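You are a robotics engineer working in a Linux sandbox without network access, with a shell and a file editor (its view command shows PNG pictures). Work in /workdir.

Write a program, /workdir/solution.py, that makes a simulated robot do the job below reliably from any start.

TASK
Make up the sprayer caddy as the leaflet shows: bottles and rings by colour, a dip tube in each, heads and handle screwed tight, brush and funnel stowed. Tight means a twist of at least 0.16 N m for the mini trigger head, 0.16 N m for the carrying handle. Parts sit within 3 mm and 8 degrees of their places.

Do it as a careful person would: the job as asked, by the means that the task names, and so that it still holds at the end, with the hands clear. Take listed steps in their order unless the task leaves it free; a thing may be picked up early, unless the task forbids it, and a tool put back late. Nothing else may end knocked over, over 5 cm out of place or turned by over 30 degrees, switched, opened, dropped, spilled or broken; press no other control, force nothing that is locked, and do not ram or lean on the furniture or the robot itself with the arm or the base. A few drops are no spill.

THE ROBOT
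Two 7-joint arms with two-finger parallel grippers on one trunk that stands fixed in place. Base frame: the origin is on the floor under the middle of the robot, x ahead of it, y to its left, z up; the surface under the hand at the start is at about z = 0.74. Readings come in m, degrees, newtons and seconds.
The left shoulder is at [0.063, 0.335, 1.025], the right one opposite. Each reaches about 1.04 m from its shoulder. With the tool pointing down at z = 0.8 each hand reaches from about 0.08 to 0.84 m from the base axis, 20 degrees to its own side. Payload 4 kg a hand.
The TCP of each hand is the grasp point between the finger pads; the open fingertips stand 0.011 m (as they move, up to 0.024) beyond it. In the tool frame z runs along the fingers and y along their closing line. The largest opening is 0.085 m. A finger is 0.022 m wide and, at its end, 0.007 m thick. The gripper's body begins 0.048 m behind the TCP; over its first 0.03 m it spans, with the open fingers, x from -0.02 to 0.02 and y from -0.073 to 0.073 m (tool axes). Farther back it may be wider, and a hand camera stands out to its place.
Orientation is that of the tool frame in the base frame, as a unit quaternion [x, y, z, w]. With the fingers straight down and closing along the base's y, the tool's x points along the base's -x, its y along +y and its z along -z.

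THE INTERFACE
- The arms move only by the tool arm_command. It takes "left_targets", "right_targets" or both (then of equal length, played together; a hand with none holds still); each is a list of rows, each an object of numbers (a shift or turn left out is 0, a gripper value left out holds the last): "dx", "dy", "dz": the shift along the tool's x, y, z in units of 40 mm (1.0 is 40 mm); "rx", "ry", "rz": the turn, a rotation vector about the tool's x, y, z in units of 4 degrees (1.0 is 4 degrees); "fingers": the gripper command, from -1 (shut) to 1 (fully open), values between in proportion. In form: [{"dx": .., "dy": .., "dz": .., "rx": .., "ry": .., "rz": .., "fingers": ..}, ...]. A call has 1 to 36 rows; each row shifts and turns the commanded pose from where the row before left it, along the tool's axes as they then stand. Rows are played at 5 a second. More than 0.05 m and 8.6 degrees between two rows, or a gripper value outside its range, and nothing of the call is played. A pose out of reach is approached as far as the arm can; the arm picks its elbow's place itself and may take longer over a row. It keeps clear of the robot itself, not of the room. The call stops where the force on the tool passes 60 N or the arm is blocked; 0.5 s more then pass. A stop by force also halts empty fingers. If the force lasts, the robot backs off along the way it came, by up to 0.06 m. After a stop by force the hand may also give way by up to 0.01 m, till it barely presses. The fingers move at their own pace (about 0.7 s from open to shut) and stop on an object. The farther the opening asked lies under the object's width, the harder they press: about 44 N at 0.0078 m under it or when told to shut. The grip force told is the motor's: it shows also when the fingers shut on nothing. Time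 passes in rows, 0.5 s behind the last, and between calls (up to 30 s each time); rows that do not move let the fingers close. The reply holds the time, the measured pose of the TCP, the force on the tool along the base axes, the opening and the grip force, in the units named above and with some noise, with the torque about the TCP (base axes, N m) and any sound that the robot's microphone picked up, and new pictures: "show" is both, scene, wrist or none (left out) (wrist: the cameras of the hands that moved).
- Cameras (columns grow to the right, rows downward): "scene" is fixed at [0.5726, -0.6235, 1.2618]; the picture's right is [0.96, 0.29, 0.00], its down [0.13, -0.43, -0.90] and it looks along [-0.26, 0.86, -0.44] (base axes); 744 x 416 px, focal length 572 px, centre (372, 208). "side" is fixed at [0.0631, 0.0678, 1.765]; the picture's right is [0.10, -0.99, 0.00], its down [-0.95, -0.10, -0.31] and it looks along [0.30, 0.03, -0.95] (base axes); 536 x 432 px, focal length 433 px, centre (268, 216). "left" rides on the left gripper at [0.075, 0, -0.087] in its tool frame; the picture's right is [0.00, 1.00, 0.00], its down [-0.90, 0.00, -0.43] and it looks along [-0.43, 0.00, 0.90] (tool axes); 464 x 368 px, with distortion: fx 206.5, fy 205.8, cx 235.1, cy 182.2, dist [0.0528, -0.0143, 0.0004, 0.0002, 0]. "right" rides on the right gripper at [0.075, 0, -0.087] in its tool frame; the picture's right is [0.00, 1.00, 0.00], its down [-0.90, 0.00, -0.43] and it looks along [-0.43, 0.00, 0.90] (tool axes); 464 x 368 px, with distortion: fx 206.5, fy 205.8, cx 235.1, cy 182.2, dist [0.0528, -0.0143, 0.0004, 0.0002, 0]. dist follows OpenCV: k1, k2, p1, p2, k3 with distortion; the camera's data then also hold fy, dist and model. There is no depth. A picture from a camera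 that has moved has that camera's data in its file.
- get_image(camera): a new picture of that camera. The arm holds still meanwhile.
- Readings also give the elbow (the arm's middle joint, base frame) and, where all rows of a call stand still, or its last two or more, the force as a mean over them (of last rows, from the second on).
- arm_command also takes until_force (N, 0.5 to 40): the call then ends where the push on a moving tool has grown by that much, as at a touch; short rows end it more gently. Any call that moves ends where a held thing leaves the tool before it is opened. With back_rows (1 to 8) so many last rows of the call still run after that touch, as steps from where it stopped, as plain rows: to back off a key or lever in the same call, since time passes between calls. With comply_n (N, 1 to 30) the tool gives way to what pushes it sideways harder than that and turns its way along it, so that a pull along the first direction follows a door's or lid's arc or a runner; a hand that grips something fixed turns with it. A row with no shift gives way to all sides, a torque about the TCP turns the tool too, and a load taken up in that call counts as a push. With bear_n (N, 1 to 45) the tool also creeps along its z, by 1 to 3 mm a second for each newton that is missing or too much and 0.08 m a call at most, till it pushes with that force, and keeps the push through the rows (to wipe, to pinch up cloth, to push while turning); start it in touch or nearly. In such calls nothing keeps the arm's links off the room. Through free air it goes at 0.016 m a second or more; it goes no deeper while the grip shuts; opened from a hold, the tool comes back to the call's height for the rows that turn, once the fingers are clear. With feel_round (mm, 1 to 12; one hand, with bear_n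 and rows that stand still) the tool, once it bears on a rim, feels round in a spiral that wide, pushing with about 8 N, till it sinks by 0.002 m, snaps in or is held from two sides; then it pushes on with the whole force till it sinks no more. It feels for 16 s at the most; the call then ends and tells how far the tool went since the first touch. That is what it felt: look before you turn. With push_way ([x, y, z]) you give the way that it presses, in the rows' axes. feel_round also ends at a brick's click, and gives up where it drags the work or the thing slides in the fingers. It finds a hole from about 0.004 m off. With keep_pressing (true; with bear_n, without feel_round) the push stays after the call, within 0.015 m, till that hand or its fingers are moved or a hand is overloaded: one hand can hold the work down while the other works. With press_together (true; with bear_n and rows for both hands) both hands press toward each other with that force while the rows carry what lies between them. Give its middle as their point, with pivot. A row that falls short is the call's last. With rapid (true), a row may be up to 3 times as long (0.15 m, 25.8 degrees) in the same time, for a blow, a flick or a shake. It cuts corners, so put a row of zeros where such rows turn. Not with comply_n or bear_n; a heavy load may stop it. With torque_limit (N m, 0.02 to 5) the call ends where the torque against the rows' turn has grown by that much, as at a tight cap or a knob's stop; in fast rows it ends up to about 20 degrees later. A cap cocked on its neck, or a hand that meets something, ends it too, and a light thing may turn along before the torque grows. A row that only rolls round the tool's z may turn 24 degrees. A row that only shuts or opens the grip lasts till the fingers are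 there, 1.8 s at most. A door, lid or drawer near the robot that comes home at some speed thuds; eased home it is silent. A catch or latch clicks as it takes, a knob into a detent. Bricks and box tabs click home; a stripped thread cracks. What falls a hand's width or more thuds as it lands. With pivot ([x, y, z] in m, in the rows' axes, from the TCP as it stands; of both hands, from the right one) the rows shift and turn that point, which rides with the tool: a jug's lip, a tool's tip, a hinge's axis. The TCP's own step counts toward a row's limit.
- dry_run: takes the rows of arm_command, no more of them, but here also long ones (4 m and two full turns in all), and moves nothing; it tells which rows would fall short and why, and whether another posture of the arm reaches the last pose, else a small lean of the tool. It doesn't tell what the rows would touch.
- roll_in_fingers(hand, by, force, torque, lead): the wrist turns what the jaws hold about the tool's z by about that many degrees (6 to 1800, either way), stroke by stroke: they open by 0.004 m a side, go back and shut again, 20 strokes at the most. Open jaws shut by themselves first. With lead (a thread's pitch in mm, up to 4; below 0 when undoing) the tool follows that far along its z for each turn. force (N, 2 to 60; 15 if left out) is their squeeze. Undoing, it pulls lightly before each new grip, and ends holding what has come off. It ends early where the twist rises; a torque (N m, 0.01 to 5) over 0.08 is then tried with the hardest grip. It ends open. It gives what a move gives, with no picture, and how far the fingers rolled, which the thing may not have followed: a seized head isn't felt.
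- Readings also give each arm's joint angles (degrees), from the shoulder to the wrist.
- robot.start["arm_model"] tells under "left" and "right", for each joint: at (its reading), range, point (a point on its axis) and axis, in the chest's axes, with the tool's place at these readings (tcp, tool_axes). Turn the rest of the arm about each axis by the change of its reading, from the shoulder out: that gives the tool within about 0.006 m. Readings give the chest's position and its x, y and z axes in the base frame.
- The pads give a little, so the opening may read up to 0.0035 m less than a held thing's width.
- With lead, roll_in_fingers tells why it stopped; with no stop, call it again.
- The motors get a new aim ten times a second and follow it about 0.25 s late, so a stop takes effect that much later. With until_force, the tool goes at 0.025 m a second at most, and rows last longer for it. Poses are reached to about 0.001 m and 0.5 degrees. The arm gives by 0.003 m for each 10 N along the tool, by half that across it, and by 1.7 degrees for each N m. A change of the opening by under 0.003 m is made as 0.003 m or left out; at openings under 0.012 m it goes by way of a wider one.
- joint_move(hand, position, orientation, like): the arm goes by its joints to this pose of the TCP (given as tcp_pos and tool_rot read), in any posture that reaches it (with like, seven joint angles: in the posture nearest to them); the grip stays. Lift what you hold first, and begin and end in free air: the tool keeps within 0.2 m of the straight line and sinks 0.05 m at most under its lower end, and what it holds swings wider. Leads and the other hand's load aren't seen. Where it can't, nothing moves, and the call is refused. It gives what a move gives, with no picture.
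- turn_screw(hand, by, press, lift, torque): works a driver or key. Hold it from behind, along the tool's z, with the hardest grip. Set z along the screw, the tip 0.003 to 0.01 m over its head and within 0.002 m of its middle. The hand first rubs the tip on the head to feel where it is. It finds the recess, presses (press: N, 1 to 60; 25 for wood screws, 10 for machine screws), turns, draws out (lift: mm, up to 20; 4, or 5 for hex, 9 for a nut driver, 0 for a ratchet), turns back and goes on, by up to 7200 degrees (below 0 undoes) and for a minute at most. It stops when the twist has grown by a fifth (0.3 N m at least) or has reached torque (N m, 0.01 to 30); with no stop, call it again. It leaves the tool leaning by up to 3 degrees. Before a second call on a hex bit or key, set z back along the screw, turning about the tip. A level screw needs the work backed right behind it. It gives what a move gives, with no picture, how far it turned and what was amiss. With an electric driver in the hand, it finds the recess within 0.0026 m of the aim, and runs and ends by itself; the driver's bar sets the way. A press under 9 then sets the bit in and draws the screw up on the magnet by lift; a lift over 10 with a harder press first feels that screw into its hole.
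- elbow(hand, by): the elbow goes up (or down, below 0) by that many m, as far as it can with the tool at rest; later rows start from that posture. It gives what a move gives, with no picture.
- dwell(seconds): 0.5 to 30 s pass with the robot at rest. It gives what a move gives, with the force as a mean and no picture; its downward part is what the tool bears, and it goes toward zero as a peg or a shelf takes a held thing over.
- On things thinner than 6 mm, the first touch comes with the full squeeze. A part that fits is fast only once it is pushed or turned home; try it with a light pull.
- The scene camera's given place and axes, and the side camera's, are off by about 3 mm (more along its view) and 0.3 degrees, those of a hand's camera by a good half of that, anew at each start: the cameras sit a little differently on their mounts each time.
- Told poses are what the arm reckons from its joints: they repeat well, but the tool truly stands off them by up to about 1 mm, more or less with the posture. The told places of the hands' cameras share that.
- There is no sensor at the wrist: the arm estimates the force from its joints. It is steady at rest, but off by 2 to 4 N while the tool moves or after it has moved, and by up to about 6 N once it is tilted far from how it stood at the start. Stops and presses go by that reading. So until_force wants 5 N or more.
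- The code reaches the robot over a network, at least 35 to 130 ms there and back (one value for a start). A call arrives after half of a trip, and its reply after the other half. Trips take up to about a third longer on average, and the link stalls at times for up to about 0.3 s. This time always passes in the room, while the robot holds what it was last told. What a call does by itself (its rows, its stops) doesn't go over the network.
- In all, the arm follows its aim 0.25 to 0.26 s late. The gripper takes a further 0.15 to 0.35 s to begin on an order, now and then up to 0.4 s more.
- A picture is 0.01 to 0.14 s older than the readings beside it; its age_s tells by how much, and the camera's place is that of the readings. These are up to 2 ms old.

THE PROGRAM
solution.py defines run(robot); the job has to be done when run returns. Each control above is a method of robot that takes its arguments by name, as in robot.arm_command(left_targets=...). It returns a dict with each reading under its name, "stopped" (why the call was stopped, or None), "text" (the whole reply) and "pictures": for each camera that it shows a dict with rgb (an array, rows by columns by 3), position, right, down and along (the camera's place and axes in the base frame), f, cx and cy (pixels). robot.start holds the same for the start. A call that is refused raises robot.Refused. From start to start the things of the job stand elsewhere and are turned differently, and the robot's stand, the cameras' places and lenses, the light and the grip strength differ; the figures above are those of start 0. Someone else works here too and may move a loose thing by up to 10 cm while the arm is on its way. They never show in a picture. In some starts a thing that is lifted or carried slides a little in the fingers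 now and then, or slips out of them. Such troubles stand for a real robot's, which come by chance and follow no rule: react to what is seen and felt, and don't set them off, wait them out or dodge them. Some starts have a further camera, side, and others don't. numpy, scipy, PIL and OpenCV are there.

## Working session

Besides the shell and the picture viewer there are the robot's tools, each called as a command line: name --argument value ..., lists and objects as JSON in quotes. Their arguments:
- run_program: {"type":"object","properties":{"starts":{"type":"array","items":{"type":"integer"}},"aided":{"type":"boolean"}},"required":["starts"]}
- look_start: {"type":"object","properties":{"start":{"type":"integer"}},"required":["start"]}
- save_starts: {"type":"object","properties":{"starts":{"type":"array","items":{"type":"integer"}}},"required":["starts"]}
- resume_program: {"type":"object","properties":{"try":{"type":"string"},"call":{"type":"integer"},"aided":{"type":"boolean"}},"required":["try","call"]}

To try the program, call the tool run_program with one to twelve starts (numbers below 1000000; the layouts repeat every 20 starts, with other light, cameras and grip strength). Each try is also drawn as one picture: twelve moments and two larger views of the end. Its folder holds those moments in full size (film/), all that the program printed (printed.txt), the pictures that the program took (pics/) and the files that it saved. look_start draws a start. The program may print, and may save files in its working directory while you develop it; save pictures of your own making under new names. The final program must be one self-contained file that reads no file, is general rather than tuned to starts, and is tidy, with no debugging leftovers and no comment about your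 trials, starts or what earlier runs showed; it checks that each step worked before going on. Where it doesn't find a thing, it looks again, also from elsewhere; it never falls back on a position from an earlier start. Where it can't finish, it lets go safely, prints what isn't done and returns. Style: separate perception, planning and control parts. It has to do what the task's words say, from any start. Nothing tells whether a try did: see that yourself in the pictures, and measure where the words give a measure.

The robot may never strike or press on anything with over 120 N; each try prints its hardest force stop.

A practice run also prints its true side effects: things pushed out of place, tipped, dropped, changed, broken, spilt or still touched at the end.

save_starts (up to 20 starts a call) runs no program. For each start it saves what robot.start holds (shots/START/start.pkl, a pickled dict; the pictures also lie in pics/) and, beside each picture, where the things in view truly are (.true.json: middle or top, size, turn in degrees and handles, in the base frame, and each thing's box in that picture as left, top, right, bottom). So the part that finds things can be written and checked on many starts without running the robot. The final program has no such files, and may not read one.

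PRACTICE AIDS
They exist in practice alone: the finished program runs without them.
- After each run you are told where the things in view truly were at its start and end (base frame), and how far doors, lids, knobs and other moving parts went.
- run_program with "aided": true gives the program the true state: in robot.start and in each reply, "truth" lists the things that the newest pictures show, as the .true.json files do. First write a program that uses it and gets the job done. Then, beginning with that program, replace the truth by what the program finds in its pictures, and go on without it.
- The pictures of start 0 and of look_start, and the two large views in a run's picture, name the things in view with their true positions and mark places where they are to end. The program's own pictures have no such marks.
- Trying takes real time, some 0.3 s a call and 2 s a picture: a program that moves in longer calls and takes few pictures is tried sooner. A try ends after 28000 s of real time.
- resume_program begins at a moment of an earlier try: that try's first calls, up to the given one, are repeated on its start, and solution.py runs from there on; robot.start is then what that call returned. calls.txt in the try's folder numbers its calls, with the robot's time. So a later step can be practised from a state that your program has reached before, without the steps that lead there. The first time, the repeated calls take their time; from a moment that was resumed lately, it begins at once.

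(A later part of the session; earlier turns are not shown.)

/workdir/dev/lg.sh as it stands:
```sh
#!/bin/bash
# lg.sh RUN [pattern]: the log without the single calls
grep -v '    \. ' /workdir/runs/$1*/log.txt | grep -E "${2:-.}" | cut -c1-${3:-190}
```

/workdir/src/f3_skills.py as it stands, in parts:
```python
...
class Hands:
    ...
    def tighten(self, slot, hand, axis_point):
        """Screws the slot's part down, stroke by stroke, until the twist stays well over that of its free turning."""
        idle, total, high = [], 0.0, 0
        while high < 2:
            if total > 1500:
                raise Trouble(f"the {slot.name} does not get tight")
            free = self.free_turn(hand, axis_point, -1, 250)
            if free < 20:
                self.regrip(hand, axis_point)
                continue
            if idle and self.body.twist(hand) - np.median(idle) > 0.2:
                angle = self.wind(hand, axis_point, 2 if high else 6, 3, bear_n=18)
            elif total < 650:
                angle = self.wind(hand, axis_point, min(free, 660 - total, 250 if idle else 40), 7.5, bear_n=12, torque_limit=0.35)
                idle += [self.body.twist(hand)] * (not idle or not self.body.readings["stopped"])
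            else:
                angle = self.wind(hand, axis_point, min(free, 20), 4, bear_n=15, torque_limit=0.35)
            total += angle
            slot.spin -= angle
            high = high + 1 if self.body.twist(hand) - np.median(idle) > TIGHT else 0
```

```bash
cd /workdir; for s in 6 2; do echo == $s; sed -n '/FIT head/,/DONE head/p' runs/023_start$s/log.txt | grep -v recheck | sed -n '/in: head/,$p' | cut -c1-175 | sed 's/ u[0-9]* *//; s/arm_c//; s/torque_limit/tl/; s/bear_n/b/' | grep -v "off\|wind" | head -42; done
```

```text
== 6
901s c640in: head calls 5 d[0.2 0.3 1. ] r[ 0.   0.1 -0.2] seat [0.4241 0.0499 0.842 ]
903s c641.  l 8 {'b': 12, 'tl': 0.35} [0.4261 0.05   0.8943] F [-1.6, 1.1, 12.4] Mz -0.09 w 0.0182 21.8 q [ 33  30  -6  97   2  53 -89]
915s c642.  l 36 {'b': 12, 'tl': 0.35} [0.4241 0.0498 0.8921] F [0.4, 0.0, 11.7] Mz 0.05 w 0.0182 21.3 q [  0  47 -66  98  48  66 121]
917s c643.  l 9 {'b': 12, 'tl': 0.35} [0.4245 0.0503 0.8915] F [-1.1, 2.1, 13.0] Mz 0.02 w 0.0182 21.4 q [ -4  54 -76  98  55  73 166]
919s c644.  l 1  [0.4246 0.0504 0.8917] F [-0.6, 2.0, 1.5] Mz 0.0 w 0.0851 0.0 q [ -4  54 -76  97  55  73 166]
920s c645.  l 1  [0.4243 0.0499 0.8897] F [-0.3, 2.0, 1.4] Mz -0.01 w 0.0851 0.2 q [ -2  54 -75  96  54  75 166]
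925s c646.  l 24  [0.4246 0.0508 0.8912] F [-0.7, 1.6, 0.1] Mz -0.07 w 0.0851 0.0 q [ 17  34 -31  97  20  55  15]
927s c647.  l 1  [0.4246 0.0507 0.8913] F [-0.8, 1.6, 0.2] Mz -0.08 w 0.0182 21.4 q [ 17  34 -31  97  20  55  15]
933s c648.  l 25 {'b': 12, 'tl': 0.35} [0.4254 0.049  0.8893] F [-0.2, -0.1, 11.9] Mz 0.01 w 0.0182 20.9 q [ -2  51 -71  96  51  71 158]
936s c649.  l 1  [0.4256 0.049  0.8896] F [-0.2, 0.2, 0.6] Mz -0.03 w 0.0851 0.0 q [ -1  51 -71  96  51  71 158]
936s c650.  l 1  [0.4243 0.0511 0.8867] F [0.0, 0.4, 0.6] Mz 0.1 w 0.0851 0.1 q [ -2  51 -71  97  52  71 158]
942s c651.  l 24  [0.4246 0.0494 0.8894] F [1.2, 1.7, 2.0] Mz 0.07 w 0.0851 0.1 q [ 20  33 -26  96  17  55   7]
943s c652.  l 1  [0.4247 0.0496 0.8895] F [1.1, 1.6, 2.1] Mz 0.07 w 0.0182 20.4 q [ 20  33 -26  96  17  55   7]
949s c653.  l 23 {'b': 12, 'tl': 0.35} [0.4255 0.0489 0.8874] F [-0.9, 0.3, 10.6] Mz -0.07 w 0.0182 20.3 q [  1  47 -63  96  45  66 133]
950s c654.  l 7 {'b': 15, 'tl': 0.35} [0.4252 0.0486 0.8871] F [-0.9, 1.5, 16.2] Mz -0.05 w 0.0182 20.1 q [  0  49 -68  96  49  69 150]
953s c655.  l 1  [0.4251 0.0486 0.8873] F [-0.7, 0.8, 1.7] Mz -0.08 w 0.0851 0.0 q [  0  49 -68  96  49  69 150]
954s c656.  l 1  [0.4247 0.0501 0.8855] F [-0.7, 0.5, 1.9] Mz -0.07 w 0.0851 0.2 q [  0  49 -68  96  49  69 150]
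959s c657.  l 24  [0.4243 0.0496 0.8873] F [-0.1, 1.0, -0.2] Mz -0.1 w 0.0851 0.1 q [ 24  32 -21  97  14  54   0]
961s c658.  l 1  [0.4244 0.0496 0.8874] F [-0.2, 1.1, -0.1] Mz -0.08 w 0.0182 21.5 q [ 24  32 -21  97  14  54   0]
963s c659.  l 7 {'b': 15, 'tl': 0.35} [0.4255 0.0488 0.8869] F [-2.6, 2.8, 15.4] Mz -0.19 w 0.0182 21.5 q [ 20  33 -26  97  18  54  17]
964s c660.  l 7 {'b': 15, 'tl': 0.35} [0.4252 0.0493 0.8868] F [-0.1, -0.4, 1.3] Mz -0.25 w 0.0182 21.7 q [ 18  34 -29  97  20  55  26] stopped in 
965s c661.  l 7 {'b': 15, 'tl': 0.35} [0.4251 0.049  0.8868] F [-0.3, 0.5, 1.5] Mz 0.05 w 0.0182 21.7 q [ 18  34 -30  97  20  55  28] stopped in ro
966s c662.  l 7 {'b': 15, 'tl': 0.35} [0.4257 0.0497 0.8866] F [0.5, 0.9, 0.9] Mz -0.06 w 0.0182 21.5 q [ 18  34 -30  97  21  55  31] stopped in ro
967s c663.  l 7 {'b': 15, 'tl': 0.35} [0.4254 0.0495 0.8863] F [0.3, 0.2, -0.7] Mz 0.02 w 0.0185 21.4 q [ 17  34 -31  97  21  55  33] stopped in ro
968s c664.  l 7 {'b': 15, 'tl': 0.35} [0.4253 0.0496 0.8862] F [-0.5, -0.1, 0.0] Mz 0.18 w 0.0185 21.8 q [ 17  34 -31  97  21  55  34] stopped in r
969s c665.  l 7 {'b': 15, 'tl': 0.35} [0.4259 0.0492 0.886 ] F [0.1, 1.0, 1.7] Mz -0.07 w 0.0185 21.5 q [ 17  34 -32  97  22  55  36] stopped in ro
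970s c666.  l 7 {'b': 15, 'tl': 0.35} [0.4261 0.0489 0.8859] F [0.4, 0.0, 1.1] Mz 0.08 w 0.0185 21.6 q [ 17  34 -32  97  22  55  37] stopped in row
971s c667.  l 7 {'b': 15, 'tl': 0.35} [0.4263 0.049  0.8858] F [-0.2, 0.8, 1.7] Mz 0.18 w 0.0185 21.6 q [ 16  35 -32  96  22  55  38] stopped in ro
972s c668.  l 7 {'b': 15, 'tl': 0.35} [0.4264 0.0488 0.8858] F [-0.8, 1.6, 2.0] Mz 0.1 w 0.0185 22.0 q [ 16  35 -32  96  22  55  39] stopped in row
973s c669.  l 7 {'b': 15, 'tl': 0.35} [0.4265 0.0485 0.8858] F [-1.1, 0.9, 1.3] Mz 0.11 w 0.0185 21.9 q [ 16  35 -33  96  22  55  40] stopped in ro
974s c670.  l 7 {'b': 15, 'tl': 0.35} [0.4266 0.0486 0.8858] F [-1.5, 0.9, 0.8] Mz 0.06 w 0.0185 22.1 q [ 16  35 -33  96  22  55  41] stopped in ro
975s c671.  l 7 {'b': 15, 'tl': 0.35} [0.4269 0.0483 0.8858] F [0.1, 0.6, 1.7] Mz -0.25 w 0.0185 21.7 q [ 16  35 -33  96  23  55  42] stopped in ro
976s c672.  l 7 {'b': 15, 'tl': 0.35} [0.4273 0.048  0.8858] F [-0.5, 1.3, 1.4] Mz 0.06 w 0.0185 21.9 q [ 16  35 -34  96  23  56  43] stopped in ro
977s c673.  l 7 {'b': 15, 'tl': 0.35} [0.4274 0.0478 0.8858] F [-0.2, 1.0, 0.6] Mz 0.18 w 0.0185 21.9 q [ 16  35 -34  96  23  56  44] stopped in ro
978s c674.  l 7 {'b': 15, 'tl': 0.35} [0.4273 0.0479 0.8859] F [-0.1, 2.5, 0.9] Mz 0.24 w 0.0185 21.8 q [ 16  35 -34  96  23  56  45] stopped in ro
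980s c675.  l 4 {'b': 18} [0.4278 0.0467 0.8856] F [-3.3, 4.1, 18.2] Mz 0.64 w 0.0201 26.3 q [ 15  36 -35  96  24  56  49]
981s c676.  l 3 {'b': 18} [0.4279 0.0466 0.8855] F [-3.3, 4.6, 18.7] Mz 0.74 w 0.0201 26.2 q [ 15  36 -36  96  25  56  50]
981s c676tight head from 0 turned 740 spin -19
982s c677.  l 1  [0.4284 0.0468 0.8858] F [0.1, 0.7, 0.6] Mz 0.0 w 0.0323 0.1 q [ 15  36 -36  96  25  57  50]
985s c678.  l 6 {'until_force': 12.0} [0.4312 0.044  0.9283] F [-0.6, 2.1, 0.9] Mz -0.15 w 0.0323 0.0 q [ 14  33 -37  91  22  63  54]
986s c679.  l 2  [0.4312 0.0438 0.9278] F [-0.6, 2.0, 0.9] Mz -0.16 w 0.0323 0.0 q [ 14  33 -37  91  22  63  54]
986s c680inspect head at the green pocket m-0.31 s0.66 d[ 3.2 -2.9  2.3] r[0.4 0.1 5.9] truth-est [ 3.9 -2.6  0.1] tilt 0 v110 ov136
== 2
865s c576in: head calls 2 d[0.2 0.3 0.9] r[-0.1  0.2  0. ] seat [0.5258 0.0839 0.842 ]
868s c577.  r 8 {'b': 12, 'tl': 0.35} [0.5272 0.0837 0.8958] F [-2.9, -4.2, 12.9] Mz -0.02 w 0.018 23.5 q [45 50  8 58 -6 73 98]
875s c578.  r 36 {'b': 12, 'tl': 0.35} [0.5274 0.0838 0.8935] F [-1.5, -1.0, 11.8] Mz -0.05 w 0.018 23.4 q [  62   57   53   59  -42   81 -132]
877s c579.  r 6 {'b': 12, 'tl': 0.35} [0.5277 0.0837 0.8932] F [-1.7, -1.0, 12.4] Mz -0.05 w 0.018 23.4 q [  64   58   58   59  -46   83 -161]
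879s c580.  r 1  [0.5277 0.0832 0.8926] F [0.4, -1.0, 1.4] Mz -0.09 w 0.0852 0.0 q [  64   58   58   59  -46   83 -161]
880s c581.  r 1  [0.5259 0.0835 0.89  ] F [0.6, -0.6, 0.9] Mz -0.08 w 0.0852 0.1 q [  64   58   57   59  -46   83 -161]
886s c582.  r 24  [0.5263 0.084  0.8928] F [-0.9, 0.8, -0.5] Mz -0.14 w 0.0852 0.1 q [ 50  51  21  57 -16  75   4]
888s c583.  r 1  [0.5262 0.084  0.8931] F [-0.9, 0.8, -0.4] Mz -0.15 w 0.018 23.4 q [ 50  51  21  57 -16  75   4]
894s c584.  r 26 {'b': 12, 'tl': 0.35} [0.5274 0.0844 0.8911] F [-1.0, -1.4, 13.0] Mz -0.09 w 0.018 23.3 q [  62   57   53   58  -43   82 -162]
896s c585.  r 1  [0.5276 0.0842 0.8912] F [-0.7, 0.2, 0.8] Mz -0.09 w 0.0852 0.0 q [  62   57   53   58  -42   82 -163]
897s c586.  r 1  [0.5261 0.0839 0.8857] F [-0.7, -0.9, 0.8] Mz 0.08 w 0.0852 0.1 q [  62   57   53   59  -43   81 -162]
902s c587.  r 24  [0.5266 0.0838 0.8923] F [-1.1, -1.2, -0.2] Mz 0.0 w 0.0852 0.1 q [ 48  50  16  58 -12  74   2]
904s c588.  r 1  [0.5259 0.0841 0.8918] F [-0.8, -1.4, 0.0] Mz -0.1 w 0.018 24.0 q [ 48  50  16  58 -12  73   2]
910s c589.  r 24 {'b': 12, 'tl': 0.35} [0.5277 0.0847 0.8898] F [-1.9, -3.5, 12.4] Mz -0.13 w 0.018 23.6 q [  60   55   46   58  -37   79 -145]
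912s c590.  r 7 {'b': 15, 'tl': 0.35} [0.5278 0.0848 0.8895] F [-2.0, -2.0, 14.8] Mz -0.17 w 0.018 22.6 q [  61   56   50   59  -40   80 -163]
914s c591.  r 1  [0.5278 0.0848 0.8894] F [-2.4, -0.4, 0.3] Mz -0.15 w 0.0852 0.0 q [  61   56   50   59  -40   80 -163]
915s c592.  r 1  [0.5268 0.0846 0.8828] F [-2.7, 0.0, 0.0] Mz 0.05 w 0.0852 0.1 q [  61   56   50   60  -40   79 -163]
920s c593.  r 24  [0.5247 0.0842 0.8898] F [1.2, -1.7, -1.1] Mz -0.26 w 0.0852 0.0 q [47 50 12 58 -9 73  0]
922s c594.  r 1  [0.5248 0.084  0.8893] F [1.1, -1.2, -0.8] Mz -0.16 w 0.018 22.8 q [47 50 12 58 -9 73  0]
925s c595.  r 7 {'b': 15, 'tl': 0.35} [0.5262 0.0841 0.8888] F [-4.0, -3.7, 16.4] Mz 0.04 w 0.018 22.8 q [ 48  51  16  58 -13  73 -18]
927s c596.  r 7 {'b': 15, 'tl': 0.35} [0.5257 0.0842 0.8886] F [-4.6, -4.2, 14.9] Mz -0.04 w 0.018 23.8 q [ 50  51  20  58 -16  73 -36]
929s c597.  r 7 {'b': 15, 'tl': 0.35} [0.5262 0.0841 0.8886] F [-1.4, -1.5, -0.9] Mz -0.09 w 0.018 24.1 q [ 51  51  23  58 -19  74 -50] stopped in 
930s c598.  r 7 {'b': 15, 'tl': 0.35} [0.5263 0.0842 0.8885] F [-0.9, -0.8, 0.7] Mz -0.14 w 0.018 23.8 q [ 51  51  24  58 -19  74 -52] stopped in r
931s c599.  r 7 {'b': 15, 'tl': 0.35} [0.5259 0.0846 0.8884] F [0.4, 0.1, 0.4] Mz 0.06 w 0.018 23.2 q [ 52  51  24  58 -19  74 -55] stopped in row 
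932s c600.  r 7 {'b': 15, 'tl': 0.35} [0.526  0.0844 0.8884] F [-0.5, -0.7, 0.2] Mz -0.12 w 0.018 23.9 q [ 52  51  25  58 -20  74 -58] stopped in r
934s c601.  r 7 {'b': 15, 'tl': 0.35} [0.5259 0.0845 0.8883] F [-1.2, -0.9, -0.1] Mz -0.05 w 0.018 23.8 q [ 52  51  25  58 -20  74 -60] stopped in 
935s c602.  r 7 {'b': 15, 'tl': 0.35} [0.5257 0.0846 0.8881] F [-0.4, 0.8, 0.3] Mz 0.03 w 0.0184 23.9 q [ 52  52  25  58 -20  74 -62] stopped in ro
936s c603.  r 7 {'b': 15, 'tl': 0.35} [0.5255 0.0848 0.8879] F [-0.2, -0.2, -0.6] Mz -0.06 w 0.0184 23.7 q [ 52  52  26  58 -20  74 -65] stopped in
937s c604.  r 7 {'b': 15, 'tl': 0.35} [0.5254 0.0847 0.8879] F [-0.3, 0.4, -0.8] Mz -0.08 w 0.0184 23.8 q [ 53  52  26  58 -20  74 -66] stopped in 
938s c605.  r 7 {'b': 15, 'tl': 0.35} [0.5253 0.0851 0.8878] F [-1.5, 0.5, -1.7] Mz -0.05 w 0.0184 23.5 q [ 53  52  26  58 -21  74 -67] stopped in 
939s c606.  r 7 {'b': 15, 'tl': 0.35} [0.5255 0.0855 0.8878] F [-0.9, 0.7, -0.4] Mz -0.09 w 0.0184 24.2 q [ 53  52  26  58 -21  74 -68] stopped in 
940s c607.  r 7 {'b': 15, 'tl': 0.35} [0.5253 0.0856 0.8877] F [-1.6, 0.4, -0.3] Mz 0.01 w 0.0184 23.8 q [ 53  52  26  58 -21  74 -69] stopped in r
941s c608.  r 7 {'b': 15, 'tl': 0.35} [0.525  0.0862 0.8877] F [-2.0, -1.9, 0.4] Mz -0.08 w 0.0184 24.2 q [ 53  52  26  58 -21  75 -71] stopped in 
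942s c609.  r 7 {'b': 15, 'tl': 0.35} [0.525  0.0866 0.8877] F [-1.3, -1.9, 1.0] Mz -0.18 w 0.0184 23.4 q [ 53  52  26  58 -21  75 -72] stopped in 
943s c610.  r 7 {'b': 15, 'tl': 0.35} [0.5252 0.0869 0.8874] F [-1.9, -0.7, 0.5] Mz -0.1 w 0.0184 23.7 q [ 53  52  26  58 -21  75 -73] stopped in r
944s c611.  r 7 {'b': 15, 'tl': 0.35} [0.5252 0.0872 0.8873] F [-2.0, -2.1, 1.6] Mz -0.13 w 0.0184 23.9 q [ 53  52  26  58 -21  75 -74] stopped in 
945s c612.  r 7 {'b': 15, 'tl': 0.35} [0.5251 0.0876 0.8872] F [-2.2, -0.7, 2.1] Mz -0.12 w 0.0184 24.0 q [ 53  52  26  58 -21  75 -75] stopped in 
946s c613.  r 7 {'b': 15, 'tl': 0.35} [0.525  0.088  0.8872] F [-1.6, -0.5, 1.5] Mz -0.07 w 0.0184 23.6 q [ 53  52  27  58 -22  75 -76] stopped in 
947s c614.  r 7 {'b': 15, 'tl': 0.35} [0.525  0.0884 0.8871] F [-2.2, -1.1, 1.5] Mz -0.06 w 0.0184 23.6 q [ 53  52  27  58 -22  75 -78] stopped in 
948s c615.  r 7 {'b': 15, 'tl': 0.35} [0.5251 0.0887 0.887 ] F [-2.4, -2.0, 0.6] Mz -0.15 w 0.0184 23.8 q [ 53  52  27  58 -22  75 -79] stopped in 
949s c616.  r 7 {'b': 15, 'tl': 0.35} [0.5251 0.0891 0.8869] F [-1.4, -2.9, 0.6] Mz -0.05 w 0.0184 23.7 q [ 53  52  27  58 -22  75 -81] stopped in 
950s c617.  r 7 {'b': 15, 'tl': 0.35} [0.5253 0.0894 0.8868] F [-1.5, -2.5, 0.3] Mz -0.11 w 0.0184 23.3 q [ 53  52  27  57 -22  75 -82] stopped in 
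```

```bash
cd /workdir && for s in 0 1 2 3 4 6; do echo == $s; dev/lg.sh 023_start$s " in: " | awk '{printf "%s:%s ",$5,$7}'; echo; done; dev/lg.sh 023_start2 | sed -n '/TAKE red ring/,/DONE ring at the red/p' | cut -c1-170 | grep -v "recheck [^c]"
```

```text
== 0
bottle:2 bottle:8 bottle:2 bottle:2 ring:26 ring:2 ring:2 ring:26 tube:2 tube:2 tube:2 tube:2 head:2 
== 1
bottle:2 bottle:2 bottle:2 bottle:2 ring:32 ring:8 ring:11 ring:8 tube:2 tube:2 
== 2
bottle:2 bottle:2 bottle:2 bottle:2 ring:8 ring:5 ring:2 ring:8 tube:2 tube:2 tube:11 tube:2 head:2 head:5 head:2 
== 3
bottle:8 bottle:2 bottle:2 bottle:2 ring:8 ring:2 ring:32 ring:26 tube:2 tube:2 tube:2 tube:2 head:11 
== 4
bottle:8 bottle:2 bottle:2 bottle:2 ring:11 ring:8 ring:26 ring:2 tube:2 tube:2 tube:2 tube:2 head:2 head:11 head:23 
== 6
bottle:2 bottle:2 bottle:2 bottle:2 ring:26 ring:8 ring:23 ring:5 tube:2 tube:2 tube:2 tube:2 head:5 
349s c216 u38 TAKE red ring left tilt 10 w33 at [0.3668 0.3514 0.7668] cost 0.10 open 0.047 rise 0.016 0.0015
370s c229 u38  load red ring m0.59 s0.85 d[-1.2 -0.4  2.5] r[ 0.3 -0.5  0.2] [ 3.5 -0.4 28.8] truth-est [2.1 0.8 2.6] tilt 0 v50 ov62
370s c229 u38 FIT ring at the red pocket left tilt 10 w33 at [0.625  0.1011 0.853 ] cost 0.10 open 0.047 rise 0.029
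374s c233 u38  recheck caddy True m-0.04 s0.83 d[ 0. -0.  0.] r[-0.  0. -0.] truth-est [0.9 0.8 0. ] tilt 0 v51 
374s c233 u38  aim [0.6247 0.1013 0.824 ] d[ 1.1 -0.2  0. ] r[0. 0. 0.] ov63
378s c237 u38  recheck caddy True m0.11 s0.83 d[0.1 0.2 0. ] r[-0. -0.  0.] truth-est [0.8 0.6 0. ] tilt 0 v52 
378s c237 u38  load red ring m0.46 s0.83 d[ 0.6 -0.1  0.3] r[ 0.  -0.2 -0. ] [ 5.3 -0.1 26.6] truth-est [0.3 1.  0.6] tilt 0 v52 ov64
378s c237 u38  aim [0.6247 0.1015 0.824 ] d[ 1.  -0.3  0. ] r[0. 0. 0.] ov65
380s c240 u38  recheck caddy True m0.18 s0.83 d[-0.  0.  0.] r[-0.  0.  0.] truth-est [0.8 0.5 0. ] tilt 0 v53 
380s c240 u38  load red ring m0.46 s0.88 d[-1.2 -0.1  2.6] r[-0.  -2.2 -0.1] [ 3.5 -0.1 28.9] truth-est [2.8 0.6 2.9] tilt 0 v53 ov66
380s c240 u38  aim [0.6247 0.1015 0.824 ] d[ 1.  -0.3  0. ] r[0. 0. 0.] ov67
382s c243 u39  recheck caddy True m0.21 s0.83 d[-0.1  0.   0. ] r[-0.  0. -0.] truth-est [0.9 0.5 0. ] tilt 0 v54 
382s c243 u39  load red ring m0.43 s0.90 d[-1.4  0.1  2.9] r[ 0.3 -2.2 -0.3] [ 3.3  0.1 29.2] truth-est [3.1 0.7 3.2] tilt 2 v54 ov68
382s c243 u39  aim [0.6246 0.1015 0.824 ] d[ 1.  -0.3  0. ] r[0. 0. 0.] ov69
460s c301 u39 PRINT Trouble: the ring at the red pocket does not go in.
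462s c303 u39 FIT ring at the red pocket left tilt 8 w33 at [0.6244 0.1019 0.8534] cost 0.10 open 0.047 rise 0.029
465s c306 u39  recheck caddy True m-0.01 s0.83 d[ 0.2 -0.1  0. ] r[-0.  0. -0.] truth-est [0.7 0.6 0. ] tilt 0 v55 
465s c306 u39  aim [0.6244 0.1016 0.824 ] d[0.6 0.  0. ] r[0. 0. 0.] ov70
469s c310 u39  recheck caddy True m0.19 s0.81 d[-0.1  0.1  0. ] r[ 0. -0.  0.] truth-est [0.8 0.5 0. ] tilt 0 v56 
469s c310 u39  load red ring m0.40 s0.81 d[-3.9 -0.4 -0.7] r[  0.3 -35.1  -0.6] [ 0.8 -0.4 25.6] truth-est [1.6 0.  1.4] tilt 33 v56 ov71
469s c310 u39  aim [0.6242 0.1018 0.824 ] d[0.5 0.  0. ] r[0. 0. 0.] ov72
472s c313 u39  recheck caddy True m0.14 s0.81 d[-0.  0.  0.] r[-0.  0.  0.] truth-est [0.9 0.5 0. ] tilt 0 v57 
472s c313 u39  load red ring m-0.04 s0.81 d[-6.1  0.1 -0.3] r[  0.7 -47.6  -0.3] [-1.4  0.1 26. ] truth-est [1.6 0.4 2.6] tilt 1 v57 ov73
472s c313 u39  aim [0.6241 0.1018 0.824 ] d[ 0.5 -0.   0. ] r[0. 0. 0.] ov74
474s c316 u40  recheck caddy True m0.14 s0.81 d[0. 0. 0.] r[ 0. -0.  0.] truth-est [0.9 0.5 0. ] tilt 0 v58 
474s c316 u40  load red ring m-0.22 s0.94 d[-6.3 -0.3 -1. ] r[  1.1 -57.6   0.1] [-1.6 -0.3 25.3] truth-est [1.  0.8 3.1] tilt 13 v58 ov75
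474s c316 u40  aim [0.6241 0.1018 0.824 ] d[ 0.5 -0.   0. ] r[0. 0. 0.] ov76
549s c375 u40 PRINT Trouble: the ring at the red pocket does not go in.
551s c377 u40 FIT ring at the red pocket left tilt 47 w33 at [0.6064 0.0986 0.8423] cost 0.59 open 0.047 rise 0.029
561s c382 u40  recheck caddy True m-0.26 s0.80 d[-0.1 -0.2  0. ] r[0.  0.  0.3] truth-est [1.  0.7 0. ] tilt 0 v59 
561s c382 u40  aim [0.6245 0.1023 0.824 ] d[0.7 0.3 0. ] r[0. 0. 0.] ov77
564s c386 u40  recheck caddy True m-0.18 s0.80 d[0.  0.1 0. ] r[-0.   0.  -0.1] truth-est [1.  0.6 0. ] tilt 0 v60 
564s c386 u40  load red ring m0.19 s0.89 d[-4.8 -0.1 -2.2] r[  1.3 -48.9   0.2] [-0.2 -0.1 24.1] truth-est [0.  0.1 0.9] tilt 12 v60 ov78
564s c386 u40  aim [0.6239 0.1022 0.824 ] d[0.2 0.3 0. ] r[0. 0. 0.] ov79
567s c389 u41  recheck caddy True m-0.14 s0.79 d[-0.1  0.2  0. ] r[ 0.   0.  -0.2] truth-est [1.1 0.4 0. ] tilt 0 v61 
567s c389 u41  load red ring m-0.21 s0.85 d[-4.6 -0.3 -1.3] r[  1.4 -42.4   0.5] [ 0.1 -0.3 25. ] truth-est [0.6 0.1 2. ] tilt 4 v61 ov80
567s c389 u41  aim [0.6243 0.1022 0.824 ] d[0.9 0.4 0. ] r[0. 0. 0.] ov81
569s c392 u41  recheck caddy True m-0.08 s0.77 d[ 0.  -0.1  0. ] r[-0. -0. -0.] truth-est [1.1 0.5 0. ] tilt 0 v62 
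569s c392 u41  load red ring m-0.25 s0.83 d[-4.5 -0.3 -0.5] r[  1.6 -36.9   0.7] [ 0.2 -0.3 25.8] truth-est [0.5 0.1 2. ] tilt 4 v62 ov82
569s c392 u41  aim [0.6245 0.1022 0.824 ] d[1.  0.4 0. ] r[0. 0. 0.] ov83
576s c395 u41  in: ring calls 2 d[ 0.  -0.1 -3.5] r[ 0.1 -0.1 -0.2] seat [0.6245 0.1022 0.824 ]
581s c399 u41  inspect ring at the red pocket m-0.28 s0.85 d[ 1.5  0.4 -9. ] r[ 0.   0.1 -0.1] truth-est [ 2.6  1.2 -9.5] tilt 4 v63 ov84
581s c399 u41 DONE ring at the red pocket
```

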